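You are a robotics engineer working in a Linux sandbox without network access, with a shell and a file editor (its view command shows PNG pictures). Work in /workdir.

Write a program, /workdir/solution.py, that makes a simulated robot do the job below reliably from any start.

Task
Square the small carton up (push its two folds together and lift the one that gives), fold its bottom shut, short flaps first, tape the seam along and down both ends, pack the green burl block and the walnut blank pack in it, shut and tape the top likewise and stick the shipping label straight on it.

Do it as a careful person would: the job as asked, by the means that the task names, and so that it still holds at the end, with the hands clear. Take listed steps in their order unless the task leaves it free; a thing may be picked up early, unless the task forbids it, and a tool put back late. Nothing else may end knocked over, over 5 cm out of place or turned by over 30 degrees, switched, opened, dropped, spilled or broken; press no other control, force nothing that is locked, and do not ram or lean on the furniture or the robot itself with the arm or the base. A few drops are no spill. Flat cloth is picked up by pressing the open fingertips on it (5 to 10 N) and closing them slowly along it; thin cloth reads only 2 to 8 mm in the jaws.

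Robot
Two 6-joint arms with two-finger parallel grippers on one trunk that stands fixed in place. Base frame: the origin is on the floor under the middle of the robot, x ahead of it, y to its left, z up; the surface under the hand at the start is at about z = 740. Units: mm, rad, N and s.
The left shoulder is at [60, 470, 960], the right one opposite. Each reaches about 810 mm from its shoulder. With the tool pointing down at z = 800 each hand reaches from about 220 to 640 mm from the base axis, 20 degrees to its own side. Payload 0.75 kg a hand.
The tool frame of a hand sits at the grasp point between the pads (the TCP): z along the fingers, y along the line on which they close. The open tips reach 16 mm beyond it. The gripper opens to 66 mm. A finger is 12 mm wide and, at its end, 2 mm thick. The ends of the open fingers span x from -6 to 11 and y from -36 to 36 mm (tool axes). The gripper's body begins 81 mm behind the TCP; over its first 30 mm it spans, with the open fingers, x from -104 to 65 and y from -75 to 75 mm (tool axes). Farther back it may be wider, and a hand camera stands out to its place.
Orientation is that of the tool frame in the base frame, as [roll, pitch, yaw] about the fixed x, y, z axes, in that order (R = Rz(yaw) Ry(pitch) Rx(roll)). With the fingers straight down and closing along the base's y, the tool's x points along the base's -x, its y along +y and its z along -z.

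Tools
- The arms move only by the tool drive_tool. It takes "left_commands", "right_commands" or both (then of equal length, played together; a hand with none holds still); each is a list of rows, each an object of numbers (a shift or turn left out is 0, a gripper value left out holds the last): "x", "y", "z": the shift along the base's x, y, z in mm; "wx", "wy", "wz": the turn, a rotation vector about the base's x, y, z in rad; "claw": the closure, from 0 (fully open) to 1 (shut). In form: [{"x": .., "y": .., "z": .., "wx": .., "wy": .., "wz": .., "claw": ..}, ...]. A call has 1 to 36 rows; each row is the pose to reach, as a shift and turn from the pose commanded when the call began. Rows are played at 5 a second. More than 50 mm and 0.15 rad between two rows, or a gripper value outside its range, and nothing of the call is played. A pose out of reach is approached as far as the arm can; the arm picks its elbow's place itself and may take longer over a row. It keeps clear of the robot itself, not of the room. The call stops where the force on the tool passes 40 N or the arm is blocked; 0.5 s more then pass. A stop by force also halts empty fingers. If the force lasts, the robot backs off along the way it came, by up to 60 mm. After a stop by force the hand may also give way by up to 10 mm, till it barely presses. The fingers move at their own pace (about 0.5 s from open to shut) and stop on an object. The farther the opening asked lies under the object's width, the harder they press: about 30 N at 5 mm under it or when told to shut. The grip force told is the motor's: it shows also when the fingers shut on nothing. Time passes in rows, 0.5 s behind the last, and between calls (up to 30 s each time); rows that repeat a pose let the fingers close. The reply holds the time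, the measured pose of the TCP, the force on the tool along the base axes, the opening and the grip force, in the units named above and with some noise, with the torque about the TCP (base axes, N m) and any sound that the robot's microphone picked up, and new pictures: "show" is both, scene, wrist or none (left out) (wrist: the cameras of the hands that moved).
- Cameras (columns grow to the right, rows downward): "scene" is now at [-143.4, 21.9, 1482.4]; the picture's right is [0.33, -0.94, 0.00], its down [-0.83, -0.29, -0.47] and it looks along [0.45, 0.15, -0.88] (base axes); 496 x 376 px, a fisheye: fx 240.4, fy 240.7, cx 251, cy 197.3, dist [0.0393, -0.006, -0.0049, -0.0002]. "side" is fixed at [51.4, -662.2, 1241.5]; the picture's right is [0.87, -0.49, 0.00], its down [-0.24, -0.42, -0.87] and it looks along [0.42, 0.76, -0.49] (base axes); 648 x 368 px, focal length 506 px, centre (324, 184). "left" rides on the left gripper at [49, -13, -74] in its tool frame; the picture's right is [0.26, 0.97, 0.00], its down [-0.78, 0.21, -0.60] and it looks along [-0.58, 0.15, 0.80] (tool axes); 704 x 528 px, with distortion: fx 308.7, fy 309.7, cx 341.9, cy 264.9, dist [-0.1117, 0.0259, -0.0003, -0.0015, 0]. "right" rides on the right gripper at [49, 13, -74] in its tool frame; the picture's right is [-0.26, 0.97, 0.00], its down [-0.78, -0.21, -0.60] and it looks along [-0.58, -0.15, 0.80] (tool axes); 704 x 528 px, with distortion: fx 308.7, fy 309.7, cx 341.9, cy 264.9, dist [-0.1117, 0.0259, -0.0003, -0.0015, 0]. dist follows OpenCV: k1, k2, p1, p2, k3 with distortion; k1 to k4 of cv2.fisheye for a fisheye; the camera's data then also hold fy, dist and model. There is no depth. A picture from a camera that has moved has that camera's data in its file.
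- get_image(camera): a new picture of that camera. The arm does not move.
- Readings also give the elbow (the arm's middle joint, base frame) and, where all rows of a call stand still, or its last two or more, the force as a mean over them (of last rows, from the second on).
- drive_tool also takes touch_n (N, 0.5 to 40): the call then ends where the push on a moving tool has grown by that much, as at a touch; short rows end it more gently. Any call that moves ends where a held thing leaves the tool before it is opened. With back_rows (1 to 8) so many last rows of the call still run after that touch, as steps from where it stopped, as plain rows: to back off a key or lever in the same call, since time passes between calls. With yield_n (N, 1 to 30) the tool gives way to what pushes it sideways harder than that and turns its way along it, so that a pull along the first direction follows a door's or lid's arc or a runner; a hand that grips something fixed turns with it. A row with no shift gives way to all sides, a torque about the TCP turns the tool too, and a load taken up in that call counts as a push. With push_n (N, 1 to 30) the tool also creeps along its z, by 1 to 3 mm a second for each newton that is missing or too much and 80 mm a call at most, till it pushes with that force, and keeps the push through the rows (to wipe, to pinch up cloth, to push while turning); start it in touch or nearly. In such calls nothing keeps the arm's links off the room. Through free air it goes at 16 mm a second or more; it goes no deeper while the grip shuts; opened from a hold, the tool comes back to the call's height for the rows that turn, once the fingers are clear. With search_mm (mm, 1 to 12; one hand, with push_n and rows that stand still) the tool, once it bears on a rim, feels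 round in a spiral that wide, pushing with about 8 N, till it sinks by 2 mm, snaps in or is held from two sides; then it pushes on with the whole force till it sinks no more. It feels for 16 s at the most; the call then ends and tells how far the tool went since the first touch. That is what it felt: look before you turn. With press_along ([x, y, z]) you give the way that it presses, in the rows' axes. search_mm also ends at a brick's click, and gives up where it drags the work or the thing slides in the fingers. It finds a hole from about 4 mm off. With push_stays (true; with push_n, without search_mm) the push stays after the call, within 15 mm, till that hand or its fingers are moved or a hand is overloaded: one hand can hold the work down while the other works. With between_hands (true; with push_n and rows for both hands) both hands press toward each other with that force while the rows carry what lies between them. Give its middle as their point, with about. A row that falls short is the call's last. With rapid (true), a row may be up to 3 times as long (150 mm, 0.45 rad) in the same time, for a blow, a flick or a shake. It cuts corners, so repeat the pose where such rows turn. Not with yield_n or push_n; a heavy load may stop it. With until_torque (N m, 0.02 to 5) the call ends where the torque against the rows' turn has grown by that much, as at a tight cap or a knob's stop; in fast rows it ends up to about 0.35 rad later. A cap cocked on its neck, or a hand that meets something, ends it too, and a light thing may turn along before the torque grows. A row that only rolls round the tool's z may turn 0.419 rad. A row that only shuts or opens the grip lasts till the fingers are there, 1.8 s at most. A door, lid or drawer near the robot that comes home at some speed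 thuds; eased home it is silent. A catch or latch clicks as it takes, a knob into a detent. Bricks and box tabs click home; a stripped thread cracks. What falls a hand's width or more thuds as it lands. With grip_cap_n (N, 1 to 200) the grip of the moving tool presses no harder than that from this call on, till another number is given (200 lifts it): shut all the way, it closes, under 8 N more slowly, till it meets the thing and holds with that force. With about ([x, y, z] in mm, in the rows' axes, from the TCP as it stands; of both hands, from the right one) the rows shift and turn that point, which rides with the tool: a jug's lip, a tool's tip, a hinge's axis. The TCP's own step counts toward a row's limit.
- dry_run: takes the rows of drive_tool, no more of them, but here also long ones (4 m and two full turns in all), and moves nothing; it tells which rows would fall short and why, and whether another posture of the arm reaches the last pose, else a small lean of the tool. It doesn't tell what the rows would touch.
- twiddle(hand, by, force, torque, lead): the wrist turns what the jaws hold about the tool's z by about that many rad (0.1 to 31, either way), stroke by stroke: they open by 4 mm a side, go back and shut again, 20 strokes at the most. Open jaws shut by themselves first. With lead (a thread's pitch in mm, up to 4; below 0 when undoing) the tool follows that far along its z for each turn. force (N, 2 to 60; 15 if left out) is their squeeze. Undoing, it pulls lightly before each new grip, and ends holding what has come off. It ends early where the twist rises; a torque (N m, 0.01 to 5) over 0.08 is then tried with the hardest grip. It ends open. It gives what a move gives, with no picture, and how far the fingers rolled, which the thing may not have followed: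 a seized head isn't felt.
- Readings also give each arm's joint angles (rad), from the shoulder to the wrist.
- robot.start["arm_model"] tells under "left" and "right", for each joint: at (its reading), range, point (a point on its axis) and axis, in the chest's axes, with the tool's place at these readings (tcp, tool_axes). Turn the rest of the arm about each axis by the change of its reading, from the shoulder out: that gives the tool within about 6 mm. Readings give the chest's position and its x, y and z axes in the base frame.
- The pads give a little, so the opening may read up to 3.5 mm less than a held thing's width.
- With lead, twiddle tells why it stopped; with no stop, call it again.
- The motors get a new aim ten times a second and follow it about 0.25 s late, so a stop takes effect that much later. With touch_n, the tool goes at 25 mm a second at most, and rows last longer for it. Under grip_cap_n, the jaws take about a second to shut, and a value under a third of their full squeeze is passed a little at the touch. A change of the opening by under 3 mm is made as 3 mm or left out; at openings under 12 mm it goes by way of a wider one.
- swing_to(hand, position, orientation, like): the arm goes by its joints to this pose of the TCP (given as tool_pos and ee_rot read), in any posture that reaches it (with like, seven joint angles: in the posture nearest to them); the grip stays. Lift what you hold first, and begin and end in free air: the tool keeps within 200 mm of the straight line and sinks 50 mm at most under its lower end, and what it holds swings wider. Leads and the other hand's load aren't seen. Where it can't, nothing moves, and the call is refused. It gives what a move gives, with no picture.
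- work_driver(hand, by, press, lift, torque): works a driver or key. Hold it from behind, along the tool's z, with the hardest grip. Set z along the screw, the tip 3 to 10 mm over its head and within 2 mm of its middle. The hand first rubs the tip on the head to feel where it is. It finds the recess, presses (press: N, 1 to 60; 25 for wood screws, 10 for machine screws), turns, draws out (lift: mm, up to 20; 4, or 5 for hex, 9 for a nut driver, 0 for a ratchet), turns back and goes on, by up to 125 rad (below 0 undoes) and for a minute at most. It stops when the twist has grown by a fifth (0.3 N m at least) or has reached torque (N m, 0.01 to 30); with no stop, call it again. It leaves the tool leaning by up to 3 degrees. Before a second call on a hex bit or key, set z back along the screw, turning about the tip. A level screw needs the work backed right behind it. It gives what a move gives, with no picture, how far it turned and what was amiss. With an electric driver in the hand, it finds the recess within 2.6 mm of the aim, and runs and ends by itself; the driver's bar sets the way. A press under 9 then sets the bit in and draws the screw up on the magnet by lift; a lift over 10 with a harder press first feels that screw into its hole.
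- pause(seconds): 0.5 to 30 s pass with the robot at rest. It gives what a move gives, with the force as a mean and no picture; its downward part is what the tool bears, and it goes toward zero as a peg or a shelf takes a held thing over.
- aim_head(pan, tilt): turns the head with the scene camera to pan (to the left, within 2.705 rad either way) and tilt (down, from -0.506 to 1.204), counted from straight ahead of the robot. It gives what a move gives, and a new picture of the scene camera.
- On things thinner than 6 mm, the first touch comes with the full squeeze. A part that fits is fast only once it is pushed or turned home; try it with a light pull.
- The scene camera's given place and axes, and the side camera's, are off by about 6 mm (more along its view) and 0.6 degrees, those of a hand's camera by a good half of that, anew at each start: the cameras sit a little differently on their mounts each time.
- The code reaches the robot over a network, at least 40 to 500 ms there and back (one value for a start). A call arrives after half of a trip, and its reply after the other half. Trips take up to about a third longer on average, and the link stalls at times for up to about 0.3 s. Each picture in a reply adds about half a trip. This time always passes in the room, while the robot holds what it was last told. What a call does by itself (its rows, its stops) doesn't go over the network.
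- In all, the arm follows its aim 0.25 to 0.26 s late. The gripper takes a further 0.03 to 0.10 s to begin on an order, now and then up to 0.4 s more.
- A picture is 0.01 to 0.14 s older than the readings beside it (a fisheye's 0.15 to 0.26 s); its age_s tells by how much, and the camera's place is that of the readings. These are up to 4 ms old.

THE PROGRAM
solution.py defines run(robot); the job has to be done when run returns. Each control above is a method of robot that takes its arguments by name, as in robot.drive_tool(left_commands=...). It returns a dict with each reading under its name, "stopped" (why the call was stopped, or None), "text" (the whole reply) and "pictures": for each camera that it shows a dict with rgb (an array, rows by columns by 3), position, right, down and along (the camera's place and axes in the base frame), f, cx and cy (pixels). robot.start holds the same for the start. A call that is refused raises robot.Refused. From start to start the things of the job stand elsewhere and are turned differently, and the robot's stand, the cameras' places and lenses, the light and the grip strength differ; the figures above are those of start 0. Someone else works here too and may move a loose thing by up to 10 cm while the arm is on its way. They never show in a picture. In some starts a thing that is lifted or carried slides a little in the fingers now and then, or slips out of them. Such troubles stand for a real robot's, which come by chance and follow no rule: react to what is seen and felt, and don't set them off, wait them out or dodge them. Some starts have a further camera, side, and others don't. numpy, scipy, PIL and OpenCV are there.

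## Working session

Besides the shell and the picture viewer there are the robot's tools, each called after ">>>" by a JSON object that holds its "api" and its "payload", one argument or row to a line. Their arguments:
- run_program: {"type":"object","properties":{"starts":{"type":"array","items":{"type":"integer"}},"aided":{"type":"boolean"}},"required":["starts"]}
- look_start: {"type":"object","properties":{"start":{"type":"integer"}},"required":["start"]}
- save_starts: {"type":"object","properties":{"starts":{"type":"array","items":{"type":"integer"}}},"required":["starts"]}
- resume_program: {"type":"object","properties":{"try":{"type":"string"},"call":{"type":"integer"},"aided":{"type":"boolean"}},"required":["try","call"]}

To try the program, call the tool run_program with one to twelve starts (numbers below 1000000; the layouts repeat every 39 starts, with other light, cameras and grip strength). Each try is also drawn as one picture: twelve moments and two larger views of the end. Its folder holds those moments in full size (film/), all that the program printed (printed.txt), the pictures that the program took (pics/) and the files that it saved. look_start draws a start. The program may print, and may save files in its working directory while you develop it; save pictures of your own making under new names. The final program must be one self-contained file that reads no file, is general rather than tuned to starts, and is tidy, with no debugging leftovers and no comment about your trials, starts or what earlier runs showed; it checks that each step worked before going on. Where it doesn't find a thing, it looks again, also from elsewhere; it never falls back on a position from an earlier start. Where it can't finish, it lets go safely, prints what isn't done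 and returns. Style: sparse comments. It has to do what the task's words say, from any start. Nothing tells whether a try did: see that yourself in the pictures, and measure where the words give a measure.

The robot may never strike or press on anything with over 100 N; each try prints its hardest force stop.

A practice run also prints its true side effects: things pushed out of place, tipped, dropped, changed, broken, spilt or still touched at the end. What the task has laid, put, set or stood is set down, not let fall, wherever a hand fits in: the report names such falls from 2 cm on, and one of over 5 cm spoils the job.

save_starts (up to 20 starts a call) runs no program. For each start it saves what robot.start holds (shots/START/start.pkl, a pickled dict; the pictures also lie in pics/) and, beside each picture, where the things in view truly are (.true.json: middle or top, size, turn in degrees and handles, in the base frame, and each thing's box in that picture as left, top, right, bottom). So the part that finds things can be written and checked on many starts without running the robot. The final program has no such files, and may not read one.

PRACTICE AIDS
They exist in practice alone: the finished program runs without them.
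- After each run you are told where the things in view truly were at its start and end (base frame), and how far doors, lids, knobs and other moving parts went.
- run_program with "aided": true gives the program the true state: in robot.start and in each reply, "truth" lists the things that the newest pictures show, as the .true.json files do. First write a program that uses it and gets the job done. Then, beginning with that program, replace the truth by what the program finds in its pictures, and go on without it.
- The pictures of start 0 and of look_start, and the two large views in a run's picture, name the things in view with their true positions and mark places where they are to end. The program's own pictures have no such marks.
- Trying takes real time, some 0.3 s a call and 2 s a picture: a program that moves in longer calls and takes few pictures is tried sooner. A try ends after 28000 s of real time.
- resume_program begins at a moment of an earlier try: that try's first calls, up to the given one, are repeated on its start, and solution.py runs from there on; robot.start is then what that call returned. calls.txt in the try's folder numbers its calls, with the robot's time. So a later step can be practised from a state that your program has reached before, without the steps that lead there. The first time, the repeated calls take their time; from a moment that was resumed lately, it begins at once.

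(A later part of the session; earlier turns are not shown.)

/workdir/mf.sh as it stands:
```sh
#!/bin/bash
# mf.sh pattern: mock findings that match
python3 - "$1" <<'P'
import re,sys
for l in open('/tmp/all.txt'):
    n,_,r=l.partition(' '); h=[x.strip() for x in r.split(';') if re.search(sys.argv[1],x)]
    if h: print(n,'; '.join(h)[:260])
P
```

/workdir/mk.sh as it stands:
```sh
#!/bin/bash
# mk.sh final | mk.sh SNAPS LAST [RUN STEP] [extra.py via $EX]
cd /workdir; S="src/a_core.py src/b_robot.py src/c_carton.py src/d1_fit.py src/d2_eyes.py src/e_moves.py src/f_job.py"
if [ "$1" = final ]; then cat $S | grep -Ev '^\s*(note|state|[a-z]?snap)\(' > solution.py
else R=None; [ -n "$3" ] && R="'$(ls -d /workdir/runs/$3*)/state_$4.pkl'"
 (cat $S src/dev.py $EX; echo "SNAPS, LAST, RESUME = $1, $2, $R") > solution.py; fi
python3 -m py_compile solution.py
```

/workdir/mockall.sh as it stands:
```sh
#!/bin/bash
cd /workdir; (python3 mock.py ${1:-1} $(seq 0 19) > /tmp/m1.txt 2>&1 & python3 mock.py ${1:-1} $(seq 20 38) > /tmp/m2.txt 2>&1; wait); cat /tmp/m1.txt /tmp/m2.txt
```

```bash
cd /workdir && cat src/e_moves.py
```

```text
def tilted(side, tilt, turn=0):
    """Fingers leaning in from the arm's own side. Turn 0 closes along y, 90 has the camera outside, -90 inside."""
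    s = SIGN[side]
    return rot(X, s * tilt) @ rot(Z, s * turn) @ DOWN


def leaning(toward, tilt, camera=-X):
    """Tool axes with the wrist leaning by tilt toward a level direction."""
    return aim(-(Z * math.cos(math.radians(tilt)) + unit(toward) * math.sin(math.radians(tilt))), camera)


def tip(p, R, offset=(0, 0, 16)):
    return pose(np.asarray(p, float) - R @ np.asarray(offset, float), R)


def clearance(path, boxes, parts=HULL[HULL[:, 2] < -70]):
    """How far these parts of the hand (its body, if none are named) stay from the boxes."""
    p = np.array([apply(T, parts[:, :3]) for T in path])
    p = np.linspace(p[:-1], p[1:], 9)
    return min(((outside(p, *box) - parts[:, 3]).min() for box in boxes), default=99.0)


def best(choices, score, enough=0.2):
    """The first choice that scores well enough, or else the least bad one."""
    tried = []
    for choice in choices:
        tried.append((score(choice), choice))
        if tried[-1][0] >= enough:
            break
    return max(tried, key=lambda t: t[0])[1]


def comfort(paths, boxes=()):
    """How well hands can follow their paths; below zero, they strain or graze something."""
    return min(min(e + 9 * min(e, 0), clearance(path, boxes) / 60) for side, path in paths.items() for e in ease(side, path)[:1])


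def easiest(side, paths, boxes=()):
    return best(paths, lambda path: comfort({side: path}, boxes))


def rest(rig, *arms):
    rig.travel({a: pose((245, -490 * SIGN[a.side], 1115), DOWN) for a in arms or (rig.left, rig.right)})


def approach(rig, paths, opening):
    paths = {a: paths[a.side] for a in (rig.left, rig.right)}
    rig.travel({a: posture(a.side, *p) for a, p in paths.items()}, {a: opening for a in paths})
    return paths


def check_grip(arm, low, high, what):
    if not low < arm.opening < high:
        arm.carry()
        raise Failed(f"{what} isn't in the hand")


GAZES = {"left": ((25, 90), (35, 45), (30, 0), (45, -45), (62, -90)), "right": ((15, 90), (20, 0), (45, 0), (45, -90), (70, -90))}


def gazes(side, p, boxes):
    """Poses, with the wrist bent in many ways, in which a hand's camera looks at the point p."""
    home = unit((shoulder(side) - p) * (1, 1, 0))
    aims = [p + back * home + up * Z for up in (0, 35) for back in (0, 40, 80)]
    paths = [easiest(side, ([tip(q, tilted(side, *angles), (-62, 0, 237))] * 2 for q in aims), boxes) for angles in GAZES[side]]
    return [path[0] for path in paths if comfort({side: path}, boxes) > 0]


ON_FLAT = [(x, y, 9) for x in (0, -35, 35, -70, -100) for y in (65, 90, 35)], ((0, -170, 12), (-40, -170, 12))
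ON_SHUT = ((-60, 45, CARD), (0, 55, CARD)), ((60, -45, CARD), (0, -55, CARD))


def drag_paths(C, D, places, boxes, over):
    way = [shifted(C, over * Z), shifted(C, 12 * Z)] + [blend(C, D, s) for s in np.linspace(0, 1, 6)]

    def choices(side, points, tilts):
        home = (shoulder(side) - way[4][:3, 3]) * (1, 1, 0)
        for tilt, place, turn, s in product(tilts, points, (0, -15, 15, 30), (1, -1)):
            toward = rot(Z, turn) @ home
            yield [tip(apply(W, place), leaning(toward, tilt, s * toward)) for W in way]

    return {"left": easiest("left", choices("left", places[0], (28, 36, 43)), boxes), "right": easiest("right", choices("right", places[1], (20, 32)), boxes)}


def press_along(rig, paths, over=60):
    rig.drive({a: p[1:2] for a, p in paths.items()}, dict.fromkeys(paths, 14))
    shifts = rig.seat({a: p[2] for a, p in paths.items()}, -9 * Z)
    pull = unit(sum(p[-1] - p[2] for p in paths.values())[:3, 3] + 1e-6) * 4 - 9 * Z
    rig.drive({a: [shifted(T, d) for T in paths[a][3:]] for a, d in zip(paths, shifts)}, efforts={a: pull for a in paths}, speed=80)
    rig.drive({a: a.away(0, (over - 30) * Z, over * Z) for a in paths})


def drag(rig, C, D, places, boxes, over=60):
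    """Slide the carton from the pose C toward D under the fingertips of both hands; returns where it should then be."""
    plans = ((W, drag_paths(C, W, places, boxes, over)) for W in (D, blend(C, D, 0.5)))
    D, paths = best(plans, lambda plan: comfort(plan[1], boxes), 0.03)
    press_along(rig, approach(rig, paths, 14), over)
    rest(rig)
    return D


def fold_at(deg):
    """The right fold in the flat carton's frame when the walls stand at deg, and the way from it to the left fold."""
    a = math.radians(deg)
    p = vec(0, -LONG / 2 - SHORT * math.cos(a), CARD + SHORT * math.sin(a))
    return p, unit(vec(0, LONG / 2, CARD) - p)


def left_stop(C, y, z, tilt=49, side=1):
    return C @ tip((0, y, z), tilted("left", tilt, 90 * side), (-3.5 * side, 0, 16))


def crack_open(rig, C, height):
    """Push the folds together and lift the right one. It gives only if it is pushed a little above the table."""
    L, R = rig.left, rig.right
    ey, edges = C[:3, 1], {L: vec(3.5, 0, 16), R: vec(-3.5, 0, 16)}

    def left(y, z):
        return left_stop(C, y, z, 26, -1)

    def right(y, z, angle=0):
        return C @ tip((0, y, z), tilted("right", 17 * (1 - angle / 55), 90), edges[R])

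    def places():
        return [apply(inv(C), apply(a.read, edges[a])) for a in (L, R)]

    rig.travel({L: left(124, 70), R: right(-277, 70)}, {L: 13, R: 13})
    rig.drive({L: [left(124, 14)], R: [right(-277, 14)]})
    for a in (L, R):
        rig.go(a, shifted(a.goal, -28 * Z), touch_n=4)
    l, r = places()
    level = right(-274, r[2] + height)
    rig.drive({L: [L.goal], R: [level]}, efforts={L: -12 * Z})
    for push in (12, 24):
        rig.go(R, shifted(R.goal, push * ey), speed=30)
        rig.trim(R, level[2, 3])
    (_, l[1], _), r = places()
    stop = left(*l[1:])
    angles, forces = (2, 5.5, 5.5, 8, 14, 22, 32, 42, 50), (14, 14, 33, 33, 28, 22, 20, 18, 18)
    arc = [right(*(r + fold_at(t)[0] - fold_at(2)[0])[1:], max(t - 6, 0)) for t in angles]
    rig.drive({L: [stop] * 9, R: arc}, speed=35,
              efforts={L: [-f * ey - 14 * Z for f in forces], R: [f * C[:3, :3] @ fold_at(t)[1] for t, f in zip(angles, forces)]})
    snap(rig, 'arc')
    rig.drive({L: [stop] * 3, R: arc[6:3:-1]}, speed=80, efforts={L: [-f * ey - 10 * Z for f in (10, 6, 3)], R: [f * ey for f in (10, 6, 0)]})
    rig.drive({L: [shifted(stop, 15 * ey + 10 * Z), left(150, 70)], R: [shifted(arc[4], -35 * ey), shifted(arc[4], 60 * Z - 55 * ey)]})
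    rest(rig)


def fork(C, deg, width=40, back=0):
    """The right hand with a finger on either side of the raised fold."""
    tilt = np.interp(deg, (95, 140), (40, 22))
    t, a = math.radians(tilt), math.radians(max(deg, 90 - tilt))
    upper = fold_at(deg)[0] + vec(0, width * (math.cos(t) + math.sin(t) / math.tan(a)) - 3, CARD)
    return C @ tip(upper, tilted("right", tilt), (0, width / 2, 16 + back))


def raise_walls(rig, C, angle):
    """Push the raised fold up against the left hand's stop, then pin the carton down and take that hand away."""
    L, R = rig.left, rig.right
    ey, angle = C[:3, 1], max(angle - 4, 10)
    rig.travel({L: left_stop(C, 140, 70), R: shifted(fork(C, angle, back=60), -20 * ey)}, {L: 40, R: 40})
    rig.go(L, left_stop(C, 126, 18))
    rig.go(L, shifted(L.goal, -28 * Z), touch_n=4)
    rig.drive({L: [L.goal], R: [shifted(fork(C, angle, back=angle / 10), -20 * ey)]}, efforts={L: -12 * Z}, speed=60)
    C, stop = shifted(C, 10 * ey + 5 * Z), L.goal
    angles = angle + (97 - angle) * vec(0, 0.07, 0.18, 0.38, 0.6, 0.8, 1)
    forces = [6, 12, 13, 14, 14, 13, 12]
    rig.drive({L: [stop] * 7, R: [fork(C, t) for t in angles]}, speed=70,
              efforts={L: [-0.6 * f * ey - 12 * Z for f in forces], R: [f * C[:3, :3] @ fold_at(t)[1] for t, f in zip(angles, forces)]})
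    snap(rig, 'raised')
    for _ in range(7):
        rig.go(R, fork(C, 99), effort=4 * ey - 20 * Z, speed=50)
        if R.force[2] > 22:
            break
        C = shifted(C, -2.5 * Z)
    snap(rig, 'pinned')
    rig.go(L, *L.away(0, 10 * ey + 12 * Z, 40 * ey + 75 * Z, 190 * ey + 170 * Z))
    snap(rig, 'alone')
    if R.force[2] < 8:
        raise Failed("the carton slid away")
    return C


def overbend(rig, C, seconds):
    """The creases spring back, so the walls are pressed over as far as they go."""
    R, ey = rig.right, C[:3, 1]
    rig.drive({R: [fork(C, t) for t in (107, 116, 125)]}, efforts={R: [4 * ey - f * Z for f in (18, 14, 10)]}, speed=60)
    for angle in np.arange(127.5, 153, 2.5):
        rig.go(R, fork(C, angle), effort=R.effort)
        if R.force[2] > 18:
            break
    rig.call("pause", seconds=seconds)
    snap(rig, 'over %d' % angle)
    rig.go(R, *[fork(C, t) for t in np.linspace(angle, 80, 6)[1:]], fork(C, 80, back=60), speed=80)


def tumble_paths(start, end, width, top, angles, tilts, aside=0):
    """Both hands' ways, and the directions that they squeeze in."""
    way = [(blend(start, end, s) @ pose(R=rot(Y, np.interp(s, (0, 1), angles))), np.interp(s, (0, 1), tilts)) for s in np.linspace(0, 1, 9)]
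    way = way[:1] + [(shifted(W, (top - W[2, 3]) * Z), t) for W, t in way] + [(shifted(way[-1][0], -3 * Z), tilts[1])]
    paths = {a: [W @ tip((aside, -s * width / 2, 0), tilted(a, t, 90)) for W, t in way] for a, s in SIGN.items()}
    inward = {a: np.array([s * W[:3, 1] for W, t in way]) for a, s in SIGN.items()}
    return {a: [shifted(p[0], -d * inward[a][0] + up * Z) for d, up in ((28, 85), (20, 10))] + p for a, p in paths.items()}, inward


def tumble(rig, *plan, squeeze=16):
    """Squeeze the carton between both hands and tip it over about y.

    It goes between two level frames, near which the fingertips hold it; at an angle of 0 the hands lie flat."""
    L, R = rig.left, rig.right
    paths, inward = tumble_paths(*plan)
    paths, inward = approach(rig, paths, 50), {a: inward[a.side] for a in (L, R)}
    rig.drive({a: p[1:2] for a, p in paths.items()})
    rig.drive({a: p[2:3] for a, p in paths.items()}, speed=50)
    rig.drive({a: p[2:3] for a, p in paths.items()}, efforts={a: squeeze * f[0] for a, f in inward.items()})
    state(rig, 'squeezed')
    efforts = {a: squeeze * inward[a] + lift * Z for a, lift in ((L, 5), (R, 1))}
    rig.drive({a: p[3:4] for a, p in paths.items()}, efforts={a: f[1] for a, f in efforts.items()}, speed=120)
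    snap(rig, 'up')
    if gap(L.read, R.read)[0] < gap(L.goal, R.goal)[0] - 12:
        raise Failed("the carton slipped")
    rig.drive({a: p[4:-1] for a, p in paths.items()}, efforts={a: f[2:-1] for a, f in efforts.items()}, speed=120)
    snap(rig, 'turned')
    rig.drive({a: p[-1:] for a, p in paths.items()}, efforts={a: squeeze * f[-1] for a, f in inward.items()}, speed=50)
    rig.drive({a: a.away(0, -25 * f[-1] + 8 * Z, -70 * f[-1] + 130 * Z) for a, f in inward.items()})


def on_flap(B, out, deg, r, off=0.0):
    """A point on the outer face of the flap that looks out along this axis of the rim B, when it is folded in by deg."""
    b = math.radians(deg)
    hinge = out * SHORT / 2 if out[1] else out * LONG / 2 - Z * CARD
    up, face = Z * math.cos(b) - out * math.sin(b), out * math.cos(b) + Z * math.sin(b)
    return apply(B, hinge + up * r + face * CARD + out * off)


def sliding(A, B):
    return [shifted(blend(A, B, s), 14 * Z) for s in np.linspace(0, 1, 7)] + [B]


def flap_grip(stations, angle):
    """The right hand's path for taking the long flap on the -y side and leading the rim through these frames."""
    hinge = pose((0, -SHORT / 2 - CARD / 2, 0), rot(X, -angle))
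    way = stations[:1] + [W for A, B in zip(stations, stations[1:]) for W in sliding(A, B)]
    grips = [hinge @ pose(52 * Z, rot(Z, turn) @ DOWN @ rot(Y, slant)) for slant in (0, -20, 20) for turn in (0, 180)]
    return easiest("right", ([way[0] @ G @ pose(-60 * Z)] + [W @ G for W in way] + [way[-1] @ G @ pose(-60 * Z)] for G in grips))


def take_flap(rig, stations, angle):
    """Returns the tool's pose in the frame of the rim."""
    R, path = rig.right, flap_grip(stations, angle)
    rig.travel({R: posture("right", *path)}, {R: 60})
    rig.go(R, path[1], speed=100)
    rig.go(R, opening=0, hold=6, grip_cap_n=20)
    state(rig, 'flap')
    check_grip(R, 0.8, 12, "the flap")
    return inv(stations[0]) @ path[1]


def slide(rig, G, B):
    R = rig.right
    rig.go(R, *[W @ G for W in sliding(R.goal @ inv(G), B)], speed=100)
    check_grip(R, 0.8, 12, "the flap")


def release_flap(rig):
    R = rig.right
    rig.go(R, opening=50, hold=3)
    rig.go(R, R.goal @ pose(-65 * Z))


def flap_paths(B, left, steps, width, pad=1, slants=(0, 15, -15, 28, -28), shift=0):
    """Both hands' ways for pushing two opposite flaps with the outer (1) or the inner (-1) finger's pad.

    A step holds the flap's angle, the radius of the touch, a distance off the flap and the tool's tilt."""
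    paths = {}
    for side, out in (("left", left), ("right", -left)):
        way, choices = B[:3, :3] @ out, []
        camera = np.cross(Z, way)
        camera *= np.sign(camera @ (shoulder(side) - B[:3, 3]))
        for slant in slants:
            for c in (camera, -camera):
                axes = [leaning(way, step[3], c) @ rot(Y, -slant) for step in steps]
                finger = vec(0, np.sign(axes[0][:, 1] @ way) * pad * width / 2, 16)
                choices.append([tip(on_flap(B, out, *step[:3]) - c * shift, A, finger) for step, A in zip(steps, axes)])
        paths[side] = easiest(side, choices)
    return paths


def spread_paths(B):
    steps = [(0, 115, -16, 25), (0, 56, -16, 25)] + [(5 - t, 56, 0, 25 + t / 10) for t in (10, 30, 55, 80)] + [(-30, 58, 0, 28), (-15, 125, 0, 25)]
    return flap_paths(B, Y, steps, 44, -1)


def short_paths(B):
    steps = ((0, 94, 17, 24), (0, 56, 17, 24), (0, 56, 0, 24), (25, 56, 0, 24), (50, 54, 0, 24), (75, 50, 0, 24),
             (100, 46, 0, 24), (125, 48, 0, 18), (145, 50, 0, 12), (160, 50, 0, 10), (125, 48, 0, 18), (95, 48, 0, 24), (20, 70, 0, 24), (-10, 95, 0, 24))
    return flap_paths(B, -X, steps, 36, slants=(10, 15), shift=9)


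def long_paths(B, flare):
    steps = [(-flare, 110, 15, 28), (-flare, 56, 15, 28)] + [(t, 56, 0, 28) for t in np.linspace(-flare, 0, 3)]
    return flap_paths(B, Y, steps + [(25, 56, 0, 30), (50, 52, 0, 36), (72, 46, 0, 42), (92, 40, 0, 44)], 30)


def spread_flaps(rig, B):
    paths = approach(rig, spread_paths(B), 44)
    rig.drive({a: p[1:-2] for a, p in paths.items()}, speed=80, hold=5)
    rig.drive({a: p[-2:] for a, p in paths.items()})


def fold_short_flaps(rig, B, seconds):
    """The flaps are held far down inside until their creases have set."""
    paths = approach(rig, short_paths(B), 36)
    rig.drive({a: p[1:5] for a, p in paths.items()}, speed=80)
    outward = {a: SIGN[a.side] * B[:3, 0] for a in paths}
    rig.drive({a: p[5:10] for a, p in paths.items()}, speed=80,
              efforts={a: [7 * (math.sin(t) * d - math.cos(t) * Z) for t in np.radians([0, 10, 35, 55, 70])] for a, d in outward.items()})
    rig.call("pause", seconds=seconds)
    snap(rig, 'short140')
    rig.drive({a: p[10:] for a, p in paths.items()})


def fold_long_flaps(rig, B, flare):
    paths = approach(rig, long_paths(B, flare), 30)
    rig.drive({a: p[1:-1] for a, p in paths.items()}, speed=80)
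    rig.seat({a: p[-1] for a, p in paths.items()}, -12 * Z)
    snap(rig, 'long90')


def straddling(B):
    toward = B[:3, :3] @ rot(Z, -20) @ -X
    axes = leaning(toward, 28, toward)
    finger = vec(0, 35 * np.sign(axes[:, 1] @ B[:3, 1]), 16)
    steps = ((30, 50, 40), (35, 50, 5), (55, 47, 0), (75, 44, 0), (90, 42, 0))
    return [tip(on_flap(B, Y, *step) - 56 * B[:3, 0], axes, finger) for step in steps]


def straddle(rig, B):
    """Hold both long flaps down with the left hand; the right one lets go."""
    L, R, way = rig.left, rig.right, straddling(B)
    rig.go(L, *L.away(0, 35 * Z + 20 * B[:3, 1], 85 * Z + 25 * B[:3, 1]))
    rig.travel({L: posture("left", *way)}, {L: 66})
    rig.go(L, *way[1:-1], speed=60)
    rig.seat({L: way[-1]}, -16 * Z)
    rig.go(R, *R.away(0, 30 * Z, 90 * Z - 110 * B[:3, 1]))


def block_grip(height, lean=28, along=-30):
    """The hand leans along the block, which it takes off its middle so that the camera fits into the carton."""
    return pose((along, 0, height + 2), leaning(X, lean, X))


def at_block(A, height, boxes, holds=((28, -30), (19, -30))):
    grips = (A @ placed(0, 0, 0, turn) @ block_grip(height, *hold) for hold in holds for turn in (0, 180))
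    paths = ([G @ pose(-125 * Z), G, shifted(G, 110 * Z - 20 * X)] for G in grips)
    return best(paths, lambda path: min(comfort({"left": path}, boxes), 0.2 + clearance(path, boxes, HULL) / 60))


def draw_block(rig, path, shift):
    L = rig.left
    rig.go(L, path[1], speed=80)
    rig.go(L, opening=0, hold=4, grip_cap_n=200)
    check_grip(L, 17, 50, "the block")
    rig.go(L, *(shifted(path[1], d) for d in (6 * Z, shift + 6 * Z, shift)), speed=60)
    rig.go(L, opening=62, hold=2)
    rig.go(L, shifted(path[0], shift))


def packing(B, floor, height):
    """The way over the left flap and down into the middle of the carton, with the block across the seam."""
    G = pose(vec(*B[:2, 3], floor), B[:3, :3] @ rot(Z, 90)) @ block_grip(height)
    top, left = (B[2, 3] + FLAP + 15 - floor) * Z, B[:3, 1]
    return [shifted(G, d) for d in (top + 120 * left, top + 15 * left, top - 60 * Z, 15 * Z, -2 * Z)]


def take_block(rig, path, height):
    L = rig.left
    rig.go(L, path[1], speed=80)
    rig.go(L, opening=0, hold=4, grip_cap_n=200)
    check_grip(L, 17, 50, "the block")
    L.carry(1.5, balls=[(*apply(inv(block_grip(height)), (x, 0, height / 2)), 28) for x in (-45, 0, 45)])
    rig.go(L, path[2])
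    hsnap(rig, 'lifted')
    check_grip(L, 17, 50, "the block")


def put_block(rig, path):
    L = rig.left
    rig.travel({L: posture("left", *path)})
    check_grip(L, 17, 50, "the block")
    rig.go(L, *path[1:-1], speed=85)
    rig.go(L, path[-1], speed=40)
    state(rig, 'down')
    if (L.read - L.goal)[2, 3] > 14:
        raise Failed("the block is caught on something")
    L.carry()
    rig.go(L, opening=62, hold=2)
    rig.go(L, *path[-2::-1])


GUN_BALLS = np.array([(39, 8, 29, 60), (125, -38, 29, 36), (-135, -17, 29, 20), (-95, -17, 29, 20), (-40, -12, 29, 35)], float)
GUN_GRIP = pose((-38, -17, 33), rot(Y, -45) @ rot(Z, 180) @ DOWN)


def upright(A):
    return abs(A[2, 2]) < 0.5


def turnings(A, B):
    """Ways of sliding the gun from A to B by its handle."""
    turn, root = heading(B) - heading(A), -40 if A[2, 2] > 0.5 else -90
    for lean, roll, by in product((0, -35, 30), (0, 180), (turn, turn - math.copysign(360, turn))):
        a, b = (pose(apply(T, (root - 20 * (lean > 0), -17, 29)) + 4 * Z, rot(Z, heading(T)) @ rot(Y, lean) @ rot(Z, roll) @ DOWN) for T in (A, B))
        way = [pose(a[:3, 3] + s * (b - a)[:3, 3] + 5 * Z, rot(Z, s * by) @ a[:3, :3]) for s in np.linspace(0, 1, 7)]
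        yield [shifted(a, 95 * Z), a, *way, b, shifted(b, 80 * Z)]


def rollings(A, B):
    """Ways of sliding a fallen gun into the open and of rolling it over there: from its wrong side up, or from upright down."""
    rest = inv(placed(*apply(A, 29 * Z)[:2], TABLE, heading(A))) @ A
    edge, angle = np.sign(rest[1, 2]) * vec(-29, 48) if upright(A) else (-62, 80)
    for yaw in (-30, 150, 0, 180, 30, -150):
        W = placed(B[0, 3] - 40, -490, TABLE, yaw) @ pose(60 * X)
        for *way, b, _ in turnings(A, W @ rest):
            roll = [W @ pose(edge * Y, rot(X, deg)) @ pose(-edge * Y) @ inv(W) @ b for deg in np.linspace(0, angle, 8)]
            yield [*way, *roll, roll[-1] @ pose(-70 * Z)]


def pullings(A, B):
    """Ways of drawing a gun whose handle is out of reach toward B under the fingertips. An upright one is drawn sideways and tips over."""
    top = apply(A, ROLL) + (54 - 29 * abs(A[2, 2])) * Z
    home, step = ((p - top) * (1, 1, 0) for p in (shoulder("right"), B[:3, 3]))
    step = 120 * A[:3, 2] * np.sign(A[:3, 2] @ step - 130) if upright(A) else step * min(1, 160 / np.linalg.norm(step))
    for tilt, turn in product((15, 28, 38, 45), (0, 180, 90, -90)):
        axes = leaning(home, tilt, rot(Z, turn) @ home)
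        yield [tip(top + d, axes) for d in (70 * Z, 14 * Z, 0, step)]


def gun_move(A, B, boxes, by_handle):
    """What to do next with a gun at A that is to lie at B, and the hand's path for it."""
    if upright(A):
        boxes = boxes + [(A @ pose(ROLL), vec(48, 48, 29)), (A @ pose((115, -43, 29)), vec(38, 18, 29))]
    way = easiest("right", (turnings if A[2, 2] > 0.5 else rollings)(A, B), boxes)
    return (turn_gun, way) if by_handle and comfort({"right": way}, boxes) > 0 else (pull_gun, easiest("right", pullings(A, B), boxes))


def pull_gun(rig, way):
    press_along(rig, {rig.right: way})


def turn_gun(rig, way):
    R = rig.right
    rig.go(R, way[1], speed=80)
    rig.go(R, opening=0, hold=4, grip_cap_n=200)
    check_grip(R, 15, 42, "the tape gun")
    rig.go(R, *way[2:-1], effort=2 * Z, speed=120)
    rig.go(R, opening=60, hold=2)
    rig.go(R, way[-1])


def raising(A, G=GUN_GRIP):
    """The hand's way from the lying gun to the hanging one. The nose stays on the table while it would else sink in the jaws."""
    nose, way = apply(A, (150, -17, 0)), []
    for deg in np.linspace(0, 90, 10):
        W = pose(nose, rot(A[:3, 1], deg)) @ pose(-nose) @ A @ G
        way.append(shifted(W, ((A @ G)[:3, 3] - W[:3, 3]) * (0.7, 0.7, 0) + Z * max(deg - 55, 0) * 1.5))
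    return [shifted(way[0], 80 * Z), *way, shifted(way[-1], 70 * Z)]


def parking(view, A, C):
    """A place on the bare table for the gun that now lies at A, clear of the work on the carton at C."""
    bare = ((like(view.image, WOOD, 0.12) > 0.4) & (view.hidden == 0)).astype(np.float32)
    rim = np.vstack([ring(ball[:2], ball[3] + 12) for ball in GUN_BALLS])
    right = min(C[1, 3] - 275, -385)
    zones = [(placed(C[0, 3], 0, TABLE, 0), vec(135, -right, 99)), (C, vec(45, 320, 99))]

    def score(B):
        p = on(B, rim)
        own = outside(p, A @ pose((20, -10, 0)), vec(190, 110, 99)) < 0
        taken = np.mean(np.where(own, 0, 1 - view.sample(bare, view.project(p[None]))[0]))
        room = min(0.2 - 3 * taken, *(0.2 + outside(p, *zone).min() / 200 for zone in zones), 0.2 + (p[:, 0].min() - C[0, 3] + 110) / 200)
        return room if room < 0 else min(room, ease("right", raising(B))[0], ease("right", next(turnings(A, B)))[0])

    spots = [(x, y, yaw) for x in range(390, 601, 30) for y in range(-690, -419, 30) for yaw in range(-155, -94, 15)]
    spots.sort(key=lambda s: np.linalg.norm((vec(*s) - (450, -560, -125)) * (1, 1, 3)))
    return best((placed(x, y, TABLE, yaw) for x, y, yaw in spots), score, 0.17)


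def hold_gun(arm, G):
    arm.carry(5, *apply(inv(G), [(20, 0, 29), ROLLER]), np.column_stack([apply(inv(G), GUN_BALLS[:, :3]), GUN_BALLS[:, 3]]))


def take_gun(rig, way):
    R = rig.right
    rig.go(R, way[1], opening=58, speed=80)
    rig.go(R, opening=0, hold=4, grip_cap_n=200)
    check_grip(R, 15, 32, "the tape gun")
    R.carry(3)
    rig.go(R, *way[2:8], speed=100)
    hold_gun(R, GUN_GRIP)
    rig.go(R, *way[8:])
    check_grip(R, 15, 32, "the tape gun")


def put_gun(rig, A, G):
    R, way = rig.right, raising(A, G)
    rig.travel({R: way[-1]})
    rig.go(R, *way[-2:7:-1])
    R.carry(3)
    rig.go(R, *way[7:0:-1], speed=100)
    R.carry()
    rig.go(R, shifted(way[1], -2 * Z))
    rig.go(R, opening=50, hold=2)
    rig.go(R, way[0])


def gun_at(B, x, z, lean, y=0.0):
    """The gun's pose with its roller at x, y, z over the shut carton and its handle leaning toward the far end."""
    axes = rot(Y, lean) @ np.column_stack([-Z, X, -Y])
    return B @ pose(vec(x, y, z + CARD) - axes @ ROLLER, axes)


def taping(B, G=GUN_GRIP):
    return [gun_at(B, *p) @ G for p in ((110, 40, 10), (150, 15, 12), (152, -55, 12), (0, 12, 10), (-130, 8, -60), (-126, -58, -60), (-170, -45, -20))]


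def press_roller(rig, way, force):
    """Bring the roller against a wall. The wrist's torque tells its load better than the arm's force does."""
    R, total, effort = rig.right, np.zeros(3), NO_FORCE
    lever = np.cross(R.goal[:3, :3] @ R.points[1], -way)
    free = R.moment
    for _ in range(14):
        load = (R.moment - free) @ lever / (lever @ lever)
        note('     load %.1f at %.1f' % (load, total @ way))
        if effort.any() and abs(load - force) < 0.5:
            break
        if load > 1.6 and not effort.any():
            step, effort = -load / 0.35, way * force
        else:
            step = np.clip((force - load) / 0.35, -6, 6) if effort.any() else 5
        total += step * way
        rig.go(R, shifted(R.goal, step * way), effort=effort, speed=30)
    else:
        raise Failed("the roller didn't meet the carton")
    return total


def tape_seam(rig, B, G, sight):
    """Roll up the far wall, along the seam and down the near wall, and cut. Returns the rips heard on these three stretches.

    G is the tool's pose on the gun; sight tells where the gun is seen, if it is."""
    L, R = rig.left, rig.right
    ex, ey = B[:3, 0], B[:3, 1]
    rips = []

    def at(x, z, lean):
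        return gun_at(B, x, z, lean) @ G

    def correct():
        nonlocal G
        T = sight(R.goal @ inv(G))
        G = G if T is None else inv(T) @ R.goal

    def seat(x, z, lean, effort):
        nonlocal G
        rig.seat({R: at(x, z, lean)}, effort, short=1)
        G = inv(gun_at(B, x, z, lean)) @ R.goal

    def count():
        rips.append(sum("rip" in s for s in rig.sounds))
        rig.sounds.clear()

    rig.go(R, at(146, 18, 12), at(150, -20, 12), at(148, -58, 12), at(138, -58, 12), speed=100)
    wall = 138 + press_roller(rig, -ex, 5.2) @ ex
    gsnap(rig, 'pressed')
    rig.sounds.clear()
    rig.go(R, at(wall, -22, 12), effort=R.effort, speed=30)
    correct()
    rig.drive({R: [at(wall, -4, 12), at(wall - 2, 14, 12), at(wall - 9, 28, 12)]}, efforts={R: [-5.2 * ex, -4 * ex, -2 * ex]}, speed=30)
    gsnap(rig, 'edge')
    count()
    correct()
    rig.go(R, at(min(wall - 9, 102), 26, 12), effort=R.effort)
    seat(97, 12, 10, -7 * Z)
    gsnap(rig, 'on top')
    rig.go(R, at(10, 12, 10), effort=-7 * Z - 2 * ex, speed=50)
    correct()
    seat(5, 12, 10, -7 * Z)
    gsnap(rig, 'half')
    side = tip(apply(B, (0, 58, CARD)), tilted("left", 42, -90))
    rig.go(L, *L.away(0, 25 * Z + 10 * Y - 15 * ex))
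    rig.go(L, shifted(side, 40 * Z + 25 * Y - 50 * ex), shifted(side, 15 * Z), opening=40, speed=100)
    rig.seat({L: side}, -14 * Z)
    rig.go(R, at(-80, 12, 6), effort=-7 * Z - 2 * ex, speed=50)
    seat(-85, 12, 5, -7 * Z)
    count()
    gsnap(rig, 'near end')
    rig.drive({R: [at(-97, 12, -4), at(-108, 12, -26), at(-122, 10, -50), at(-136, 4, -60)]}, speed=30,
              efforts={R: [-7 * Z - 2 * ex] * 2 + [-4 * Z - 2 * ex, -2 * Z]})
    rig.go(R, at(-132, -12, -60), speed=30)
    seat(-126, -12, -60, 7.5 * ex)
    gsnap(rig, 'seated')
    rig.sounds.clear()
    rig.go(R, at(-126, -60, -60), effort=R.effort, speed=25)
    count()
    gsnap(rig, 'near wall')
    rig.go(R, at(-127, -56, -42), at(-135, -46, -24), effort=R.effort, speed=30, spin=0.4)
    rig.go(R, at(-168, -40, -20), speed=40)
    rig.go(R, at(-180, 45, -20), gun_at(B, -150, 70, 0, -120) @ G)
    rig.go(L, *L.away(0, 40 * Z, 110 * ey + 110 * Z))
    return rips


def behind(B):
    """A pose in which the right hand's camera looks back at the carton's far end."""
    poses = (B @ pose((110, 0, 0), rot(Z, turn)) @ pose((45, 0, 70), rot(Z, 180) @ DOWN) for turn in (-25, -45, 0, -60))
    return best(poses, lambda T: ease("right", [T])[0])


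PINCH = vec(-40, 0, 0)


def label_paths(A, P, feeder, carton):
    """The left hand's comfort, and its ways for drawing the label off the feeder at A and for laying it down at P, free end first."""
    def ways(turn, pitch):
        G = tip(PINCH, rot(Z, turn) @ aim(rot(Y, pitch) @ X, Y))
        back, forth = rot(Z, turn) @ -X, rot(Z, turn) @ X
        reach = (LABEL / 2 - PINCH[:2]) @ np.abs(forth[:2])
        take = [A @ shifted(G, d) for d in (70 * back + 50 * Z, 35 * back + 14 * Z, 5 * Z, 25 * Z - 15 * X, 75 * Z - 50 * X, 130 * Z - 70 * X)]
        lay = [P @ shifted(G, reach * ((1 - math.cos(a)) * forth + math.sin(a) * Z) + up * Z)
               for a, up in zip(np.radians(pitch * vec(1, 1, 0.66, 0.33, 0)), (60, 8, 2, 2, 2))]
        lay += [P @ shifted(G, d) for d in (9 * Z + 4 * back, 12 * Z + 45 * back, 70 * Z + 70 * back)]
        return min(clearance(take, [carton], HULL) / 100, *(comfort({"left": path}, [*feeder, carton]) for path in (take, lay))), take, lay

    return best((ways(turn, pitch) for turn in (0, -15, 15, -30, -45, -60) for pitch in (32, 40)), lambda ways: ways[0], 0.12)


def take_label(rig, path):
    L = rig.left
    rig.travel({L: posture("left", *path)}, {L: 42})
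    rig.go(L, *path[1:3], speed=60)
    lsnap(rig, 'at label')
    rig.go(L, opening=0, hold=5, grip_cap_n=200)
    lsnap(rig, 'pinched')
    rig.go(L, *path[3:], speed=60)
    L.carry(0.01, balls=[(0, 0, z, 40) for z in (50, 90)])
    lsnap(rig, 'lifted')


def thumb(P, x, z=0.0):
    """The right hand's fingertips side by side on the label."""
    toward = P[:3, :3] @ rot(Z, -35) @ X
    return tip(apply(P, (x, 0, z)), aim(-Z * 0.97 + toward * -0.26, -P[:3, 0]))


def lay_label(rig, path, P):
    L, R = rig.left, rig.right
    rig.travel({L: posture("left", *path)})
    lsnap(rig, 'over')
    rig.go(L, *path[1:5], speed=40)
    lsnap(rig, 'laid')
    L.carry()
    rig.travel({R: thumb(P, 42, 70)}, {R: 44})
    rig.go(R, thumb(P, 42, 16))
    rig.seat({R: thumb(P, 42)}, -10 * Z)
    lsnap(rig, 'pinned')
    rig.go(L, path[5], opening=14, hold=3)
    rig.go(L, path[6], speed=40)
    rig.go(L, path[7])
    lsnap(rig, 'let go')
    rest(rig, L)


def press_label(rig, P):
    R = rig.right
    for x in (14, -14, -44):
        rig.go(R, R.goal, shifted(R.goal, 16 * Z), thumb(P, x, 16))
        rig.seat({R: thumb(P, x)}, -10 * Z, short=3)
    rig.go(R, *R.away(0, 60 * Z))
```

```bash
cd /workdir && cat mock_extra.py && cat mock.py && cat src/dev.py && cat ex/m1.py
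```

```text
Eyes.held_gun=lambda e,T,box:T

gun_seen_at=lambda *a:True; block_seen_at=lambda *a:True; tape_shares=lambda *a:(1,1,1)
Job.label_at=staticmethod(lambda v,P:P if P[2,3]>830 else None)
_turnings=turnings
def turnings(A,B): W['goal']=B; return _turnings(A,B)
import sys,pickle,subprocess,traceback
src=subprocess.getoutput("cat src/a_core.py src/b_robot.py src/c_carton.py src/d1_fit.py src/d2_eyes.py src/e_moves.py src/f_job.py | grep -Ev '^\\s*(note|state|[a-z]?snap)\\('")
open('/tmp/m.py','w').write(src); exec(compile(src,'/tmp/m.py','exec'))
np.set_printoptions(precision=1,suppress=True,linewidth=200)
LAY=pickle.load(open('layouts.pkl','rb')); W={}; rng=np.random.default_rng(int(sys.argv[1]))
class Bot:
    class Refused(Exception): pass
    def __init__(s,st): s.start=st
    def __getattr__(s,n): return lambda **a: {'pictures':{'scene':None,'left':None,'right':None}}
_init=Arm.__init__; _read,_q=Arm.raw,Arm.q
def init(a,rig,side): a.rig,a.side=rig,side; a._q=_q.fget(a); a.goal=_read.fget(a); a._g=66; _init(a,rig,side)
Arm.__init__=init; Arm.read=property(lambda a:a.goal); Arm.q=property(lambda a:a._q); Arm.force=property(lambda a:-getattr(a,'effort',NO_FORCE)); Arm.opening=property(lambda a:a._g)
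def where(): return '/'.join(f.name for f in traceback.extract_stack() if f.filename=='/tmp/m.py' and f.name not in('attempt','go','drive','commands','run','seat','<dictcomp>'))
_commands=Arm.commands
def commands(a,steps):
    out=_commands(a,steps); a._way=[]
    for T,_ in steps: a._q=nearest(a.side,T,a._q); a._way.append(a._q)
    return out
Arm.commands=commands
def low(k,v):
    k=k+' '+where()
    k=k.replace('tip_over/','').replace('fetch/','').replace('square_up/','')
    if v<W['low'].get(k,1e9): W['low'][k]=v
def play(rig,cmds,gaps,**o):
    n=len(next(iter(cmds.values()))); W['t']+=n/5+0.8; job=W['job']
    ways={a:a._way if a in cmds else [a._q]*n for a in (rig.left,rig.right)}
    for i in range(n):
        (p,r),(c,s)=(a.balls(w[i]) for a,w in ways.items())
        d=(np.linalg.norm(p[:,None]-c,axis=2)-r[:,None]-s).min()
        if d<(-16 if 'fold_long' in where() or 'straddle' in where() else -3): low('arms',d)
        for a,(p,r) in zip(ways,((p,r),(c,s))):
            if a not in cmds: continue
            if margin(ways[a][i])<0.03: low('margin '+a.side,100*margin(ways[a][i]))
            boxes={'feeder':job.feeder[0],'tongue':job.feeder[1],'platform':(pose((-32,0,783)),vec(210,605,50))} if hasattr(job,'feeder') else {}
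            if 'label' in where(): boxes.pop('tongue')
            if not any(k in where() for k in('take_block','put','draw_block')): boxes.update({n[:5]:block_box(n,A) for n,A in W['blocks'].items()})
            for k,b in boxes.items():
                d=(outside(p,*b)-r).min()
                if d<3: low(k+' '+a.side,d)
    for a,g in gaps.items():
        if g is not None: a._g=g or (2 if 'flap' in where() or 'label' in where() else 22)
    if 'touch_n' in o:
        for a in cmds: a.goal=shifted(a.goal,-14*Z)
        return 'as much as was asked'
    return ''
Rig.play=play
def swing(rig,a,T,like=None): a.lost=False
Rig.swing=swing
Eyes.head_known=True; Eyes.view=lambda e,p:None; Eyes.calibrate_head=lambda e,p:True; Eyes.__init__=lambda e,rig:setattr(e,'rig',rig); Eyes.hand_view=lambda e,a:None; Eyes.calibrate_arm=lambda e,s,v,m:len(v)<4 and low('views '+s,len(v))
def jitter(T,mm=6,deg=2.5): return placed(*(T[:2,3]+rng.normal(0,mm,2)),T[2,3],heading(T)+rng.normal(0,deg))
find_table_edge=lambda v:{200:230,250:264,300:312}[W['edge']]; find_label=lambda v:W['label']; find_gun=lambda v:W['gun']; find_flat=lambda v:W['flat']
def find_block(v,n,floor,*a): A=W['blocks'].get(n); return A if A is not None and abs(A[2,3]-floor)<5 else None
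def find_carton(v,box,**k):
    if 'see_tube' in where(): return Carton.at('lying',W['flat'],angle=W.get('angle',2)),0.8
    if box.stance=='lying' and box.angle<9: return box,0.8
    return Carton.at(box.stance,jitter(box.base,3,1.2),box.flaps,box.angle if box.angle<60 else 90),0.8 if box.stance!='lying' or not 'tip_over' in where() else 0.6
def wrap(name,after):
    f=globals()[name]
    def g(*a,**k): r=f(*a,**k); after(*a,**k); return r
    globals()[name]=g
wrap('drag',lambda rig,C,D,p,b,o=0:W.update(flat=jitter(shifted(D,10*Y),4,1.5))); wrap('turn_gun',lambda rig,way:W.update(gun=jitter(W['goal'],3,2)))
wrap('crack_open',lambda *a:W.update(angle=18,flat=shifted(W['flat'],14*Y))); wrap('overbend',lambda *a:W.update(angle=90,flat=shifted(W['flat'],18*Y)))
_fetch=Job.fetch
def fetch(j,n): _fetch(j,n); W['blocks'].pop(n); W['held']=n
Job.fetch=fetch
def put(rig,path):
    if 'clear_blocks' in where(): W['pl']=1; (n,A),=W['blocks'].items(); W['blocks'][W['held']]=shifted(A,BLOCKS[n][0][2]*Z)
wrap('put_block',put)
_sv=Job.shove
def sv(j,B): low('shove%s'%B[:2,3],0); _sv(j,B)
Job.shove=sv
_do=Job.draw_out
def do(j,n): W['dn']=n; _do(j,n)
Job.draw_out=do
wrap('draw_block',lambda rig,p,d:(W['blocks'].update({W['dn']:shifted(W['blocks'][W['dn']],d)}),low('drew',np.linalg.norm(d))))
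press_roller=lambda rig,way,f:-16*way*-1
class V:
    hidden=np.zeros((2,2)); image=np.ones((2,2,3))
    def project(s,p): return p
    def sample(s,m,p): return (p[...,0]>W['edge']).astype(float)
_parking=parking; parking=lambda v,A,C:_parking(V(),A,C)
exec(open('mock_extra.py').read())
_shut=Job.shut
def shut(j,B): j.spots=getattr(j,'spots',[])+[np.round([*B[:2,3],heading(B)])]; _shut(j,B)
Job.shut=shut
for s in map(int,sys.argv[2:] or range(39)):
    W.clear(); W.update(LAY[s],low={},t=0); W['blocks']=dict(W['blocks']); job=W['job']=Job(Bot(W['start'])); out=[]
    for name,step in job.steps():
        try: step()
        except Failed as e:
            out.append('FAIL %s in %s'%(e,'/'.join(f.name for f in traceback.extract_tb(e.__traceback__)[1:-1]))); break
    if hasattr(job,'spots'): print(s,'spots',*job.spots)
    print(s,'P'*bool(W.get('pl')),*out,*('%s %.0f;'%(k.replace('seal/',''),v) for k,v in W['low'].items()))


import sys, pickle, json, traceback, time as _time
np.set_printoptions(precision=1, suppress=True, linewidth=200)
LOG, _OUT = [], []
def print(*a):
    _OUT.append(' '.join(str(x) for x in a))
    open('out.txt', 'w').write('\n'.join(_OUT) + '\n')
note = print
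def I(a): return str(np.round(a).astype(int).tolist()).replace(',', '')
class Spy:
    def __init__(self, robot):
        self.r, self.start, self.Refused, self.n, self.k = robot, robot.start, robot.Refused, 0, 0
        self.truth = {t['name']: t for t in robot.start.get('truth', [])}
        self.fresh = self.last = robot.start
        self.seen = {}
    def __getattr__(self, name):
        f = getattr(self.r, name)
        def g(**a):
            r = f(**a)
            self.n += 1; self.k += 1
            self.fresh = r
            if 'left_tool_pos' in r: self.last = r
            if 'truth' in r: self.seen = {t['name']: t for t in r.get('truth', [])}
            for t in r.get('truth', []): self.truth[t['name']] = t
            LOG.append(dict(n=self.n, k=self.k, name=name, args=a, reply={k: v for k, v in r.items() if k != 'pictures'},
                            pics={c: {k: v for k, v in p.items() if k != 'rgb'} for c, p in r.get('pictures', {}).items()}))
            if r.get('stopped') and 'as much as was asked' not in r['stopped']: print('  [%d] STOPPED %s' % (self.n, r['stopped'][:70]))
            for k in r:
                if ('heard' in k or 'reach' in k) and 'rip' not in str(r[k]): print('  [%d] %s: %s' % (self.n, k, str(r[k])[:90]))
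            return r
        return g
NAMES = ['front', 'left', 'back', 'right']
def true_frame(rig):
    seen, mem = rig.robot.seen, rig.robot.truth
    get = lambda n, d=0: mem['small carton ' + n]['now'] if 'small carton ' + n in mem else d
    ang = next((seen['small carton %s wall' % n]['now'] if n != 'back' else 180 - seen['small carton back wall']['now'] for n in NAMES[1:] if 'small carton %s wall' % n in seen), get('left wall', 90))
    up, lo = [get(n + ' top flap') for n in NAMES], [get(n + ' bottom flap') for n in NAMES]
    names = ['small carton'] + ['small carton %s wall' % n for n in NAMES[1:]] + ['small carton %s %s flap' % (n, e) for e in ('top', 'bottom') for n in NAMES]
    pairs = [(P[0][:3, 3], seen[n]['centre']) for n, P in zip(names, panels(ang, up, lo)) if n in seen]
    if len(pairs) < 3: return None
    A, B = (np.array(a, float) for a in zip(*pairs))
    Rm = Rotation.align_vectors(B - B.mean(0), A - A.mean(0))[0].as_matrix()
    return pose(B.mean(0) - Rm @ A.mean(0), Rm), ang, up, lo
def true_carton(rig):
    t = true_frame(rig)
    if t is None: return None
    F, ang, up, lo = t
    if F[2, 1] > 0.99:
        C = F @ pose((75 * math.cos(math.radians(ang)), 0, 0), LYING.T)
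        return Carton('lying', (*C[:2, 3], heading(C), ang, 0, *up))
    if F[2, 2] < -0.99:
        C = F @ pose(R=rot(Y, 180)); b = Carton('on flaps', (*F[:2, 3], heading(C), 180 - ang, F[2, 3] - 866.5, lo[0], lo[3], lo[2], lo[1]))
    elif F[2, 2] > 0.99: b = Carton('on bottom', (*F[:2, 3], heading(F), ang, F[2, 3] - 794.1, *up))
    else: return None
    if not -135 < b.yaw < 45: b = Carton(b.stance, (*b.state[:2], (b.yaw + 360) % 360 - 180, *b.state[3:5], *np.roll(b.flaps, 2)))
    return b
def tbox(rig):
    b = true_carton(rig)
    if b is not None: return '%s %s' % (b.stance[-5:], I(b.state))
    t = true_frame(rig)
    return '?' if t is None else 'TILTED %s z%s ang%.0f' % (I(t[0][:3, 3]), I(t[0][:3, 2] * 100), t[1])
def head(rig): return '[%d t%.0f]' % (rig.robot.n, rig.last['time_s'])
def state(rig, tag='', more=''):
    print(head(rig), tag, *('| %s e%s F%s g%.0f' % (a.side[0].upper(), I(a.read[:3, 3] - a.goal[:3, 3]), I(a.force), a.opening) for a in (rig.left, rig.right)), more)
def snap(rig, tag=''):
    state(rig, tag, tbox(rig))
def csnap(rig, box, found):
    print(head(rig), 'see', box.stance[-5:], I(box.state), '%.2f' % found, 'true', tbox(rig))
def tthing(rig, n):
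    t = rig.robot.seen.get(n)
    return '-' if t is None else '%s y%d t%d' % (I(t['centre']), t['yaw'], t['tilt'])
def bsnap(rig, blocks):
    print(head(rig), *('%s %s y%d true %s;' % (n[:5], I(A[:3, 3]), heading(A), tthing(rig, n)) for n, A in blocks.items()))
def hsnap(rig, tag):
    if SNAPS:
        print(head(rig), tag, 'L', I(rig.left.read[:3, 3]), 'g%.0f' % rig.left.opening, *(tthing(rig, n) for n in BLOCKS))
def lsnap(rig, tag):
    if SNAPS:
        state(rig, tag, tthing(rig, 'shipping label'))
def gsnap(rig, tag):
    R = rig.right
    if not SNAPS: return
    b, t = true_carton(rig), rig.robot.seen.get('red tape gun')
    s = '%s %s: %s' % (head(rig), tag, tbox(rig))
    if t is None and SNAPS > 1:
        rig.picture('right'); t = rig.robot.seen.get('red tape gun')
    if b is not None and t is not None:
        c, h = np.array(t['centre'], float), np.array(t['handles'][0], float)
        Rm = Rotation.align_vectors([unit(h - c), R.read[:3, 1]], [unit(vec(-94, -17, 0)), GUN_GRIP[:3, 1]], weights=[10, 1])[0].as_matrix()
        G = pose(c - Rm @ vec(0, 0, 29), Rm); W, rel = inv(b.rim) @ G, inv(G) @ R.read
        s += ' | roller %s lean %.0f roll %.0f | grip %s phi %.0f pry %.0f' % (I(apply(W, ROLLER) - CARD * Z), math.degrees(math.atan2(-W[0, 0], -W[2, 0])), math.degrees(math.asin(W[1, 0])), I(rel[:3, 3]), math.degrees(math.atan2(rel[0, 2], -rel[2, 2])), math.degrees(math.asin(rel[0, 1])))
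    Bt = (b.rim if b is not None else np.eye(4))[:3, :3].T
    print(s, 'g%.0f e%s F%s M%s' % (R.opening, I(Bt @ (R.read[:3, 3] - R.goal[:3, 3])), I(Bt @ R.force), I(Bt @ R.moment / 10)))
SIDE = []
def run(robot):
    spy = Spy(robot)
    SIDE.extend(robot.start.get('pictures', {}))
    job = Job(spy); rig = job.rig
    first = 0
    if RESUME:
        d = pickle.load(open(RESUME, 'rb')); first = d['step']
        job.__dict__.update(d['job']); job.eyes.__dict__.update(d['eyes'], head_known=True); errors.update(d['errors']); rig.obstacles = d['obstacles']; spy.k = spy.n = d['k'] + 2; spy.truth = {**d['truth'], **spy.truth}; SIDE.extend(d['side'])
        if 'box' in d: job.box = job.tumbled = Carton(*d['box'])
        for a in (rig.left, rig.right): a.__dict__.update(d[a.side])
    try:
        for k, (name, step) in list(enumerate(job.steps()))[first:]:
            d = dict(step=k, job={n: v for n, v in job.__dict__.items() if n not in ('rig', 'eyes', 'box', 'tumbled')}, eyes={n: v for n, v in job.eyes.__dict__.items() if n != 'rig'}, errors=errors, obstacles=rig.obstacles, k=spy.k, truth=spy.truth, side=SIDE,
                     **{a.side: {n: v for n, v in a.__dict__.items() if n != 'rig'} for a in (rig.left, rig.right)})
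            if job.box: d['box'] = job.box.stance, job.box.state
            pickle.dump(d, open('state_%d.pkl' % k, 'wb'))
            print('== %d %s: call %d t=%.0f' % (k, name, spy.k, rig.last['time_s']))
            if k > LAST: break
            job.attempt(step)
        print('== END t=%.0f' % rig.last['time_s'], tbox(rig))
    except Exception:
        e = sys.exc_info(); print('EXC', repr(e[1]), [(f.name, f.lineno) for f in traceback.extract_tb(e[2])][-5:])
    finally:
        pickle.dump(LOG, open('log.pkl', 'wb'))
_tape = Job.tape
def tape(self):
    rig, R = self.rig, self.rig.right
    if not hasattr(self, 'dropped'):
        self.dropped = 0
    rng = np.random.default_rng(int(self.gun_home[0, 3] * 100) + self.dropped)
    while self.dropped < 3:
        self.dropped += 1
        self.move_gun(self.parking)
        def one():
            self.move_gun(self.parking)
            take_gun(rig, raising(self.hover(R, self.see_gun, raising, gun_seen_at)))
            way = rig.route(R, R.q, posture("right", *taping(self.box.rim)), [rig.left.balls(rig.left.q)])
            way = [forward('right', q) for q in way]
            k = int(len(way) * rng.uniform(0, 0.6))
            if k: rig.go(R, *way[1:k + 1], speed=200)
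            R.carry()
            print('  DROP', self.dropped, I(R.read[:3, 3]))
            with suppress(Failed):
                rig.go(R, *way[k + 1:k + 3], opening=66, speed=200, hold=3)
            rest(rig, R)
        self.persist(R, one)
        print('  LANDED', head(rig), tthing(rig, 'red tape gun'))
        self.move_gun(self.parking)
        print('  RECOVERED', head(rig))
    _tape(self)
Job.tape = tape
```

```bash
cd /workdir && echo "Job.see_gun=lambda j:W['gun']" >> mock_extra.py && time ./mockall.sh > /tmp/all.txt; ./mf.sh 'FAIL|Error'; ./mf.sh 'shove'; wc -l /tmp/all.txt
```

```text
1 shove[ 355. -175.] turn_over 0
2 shove[ 355. -150.] turn_over 0
3 shove[ 335. -150.] turn_over 0
9 shove[ 375. -150.] turn_over 0
10 shove[ 365. -160.] stick_label/fetch_label 0
13 P shove[ 375. -150.] turn_over 0
19 P shove[ 375. -150.] turn_over 0
22 shove[ 335. -150.] turn_over 0
26 P shove[ 375. -150.] turn_over 0
27 shove[ 355. -150.] turn_over 0; shove[ 365. -130.] stick_label/fetch_label 0
28 shove[ 375. -150.] turn_over 0
29 P shove[ 375. -150.] turn_over 0
30 P shove[ 375. -150.] turn_over 0; shove[ 365. -160.] stick_label/fetch_label 0
35 shove[ 375. -150.] turn_over 0
38 P shove[ 375. -150.] turn_over 0
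78 /tmp/all.txt
real	2m37.213s
user	4m44.855s
sys	0m1.508s
```

```bash
cd /workdir && rm -rf src_ctx16a && cp -r src src_ctx16a && EX=ex/m1.py ./mk.sh 1 11 && tail -3 solution.py
```

```text
    _tape(self)
Job.tape = tape
SNAPS, LAST, RESUME = 1, 11, None
```

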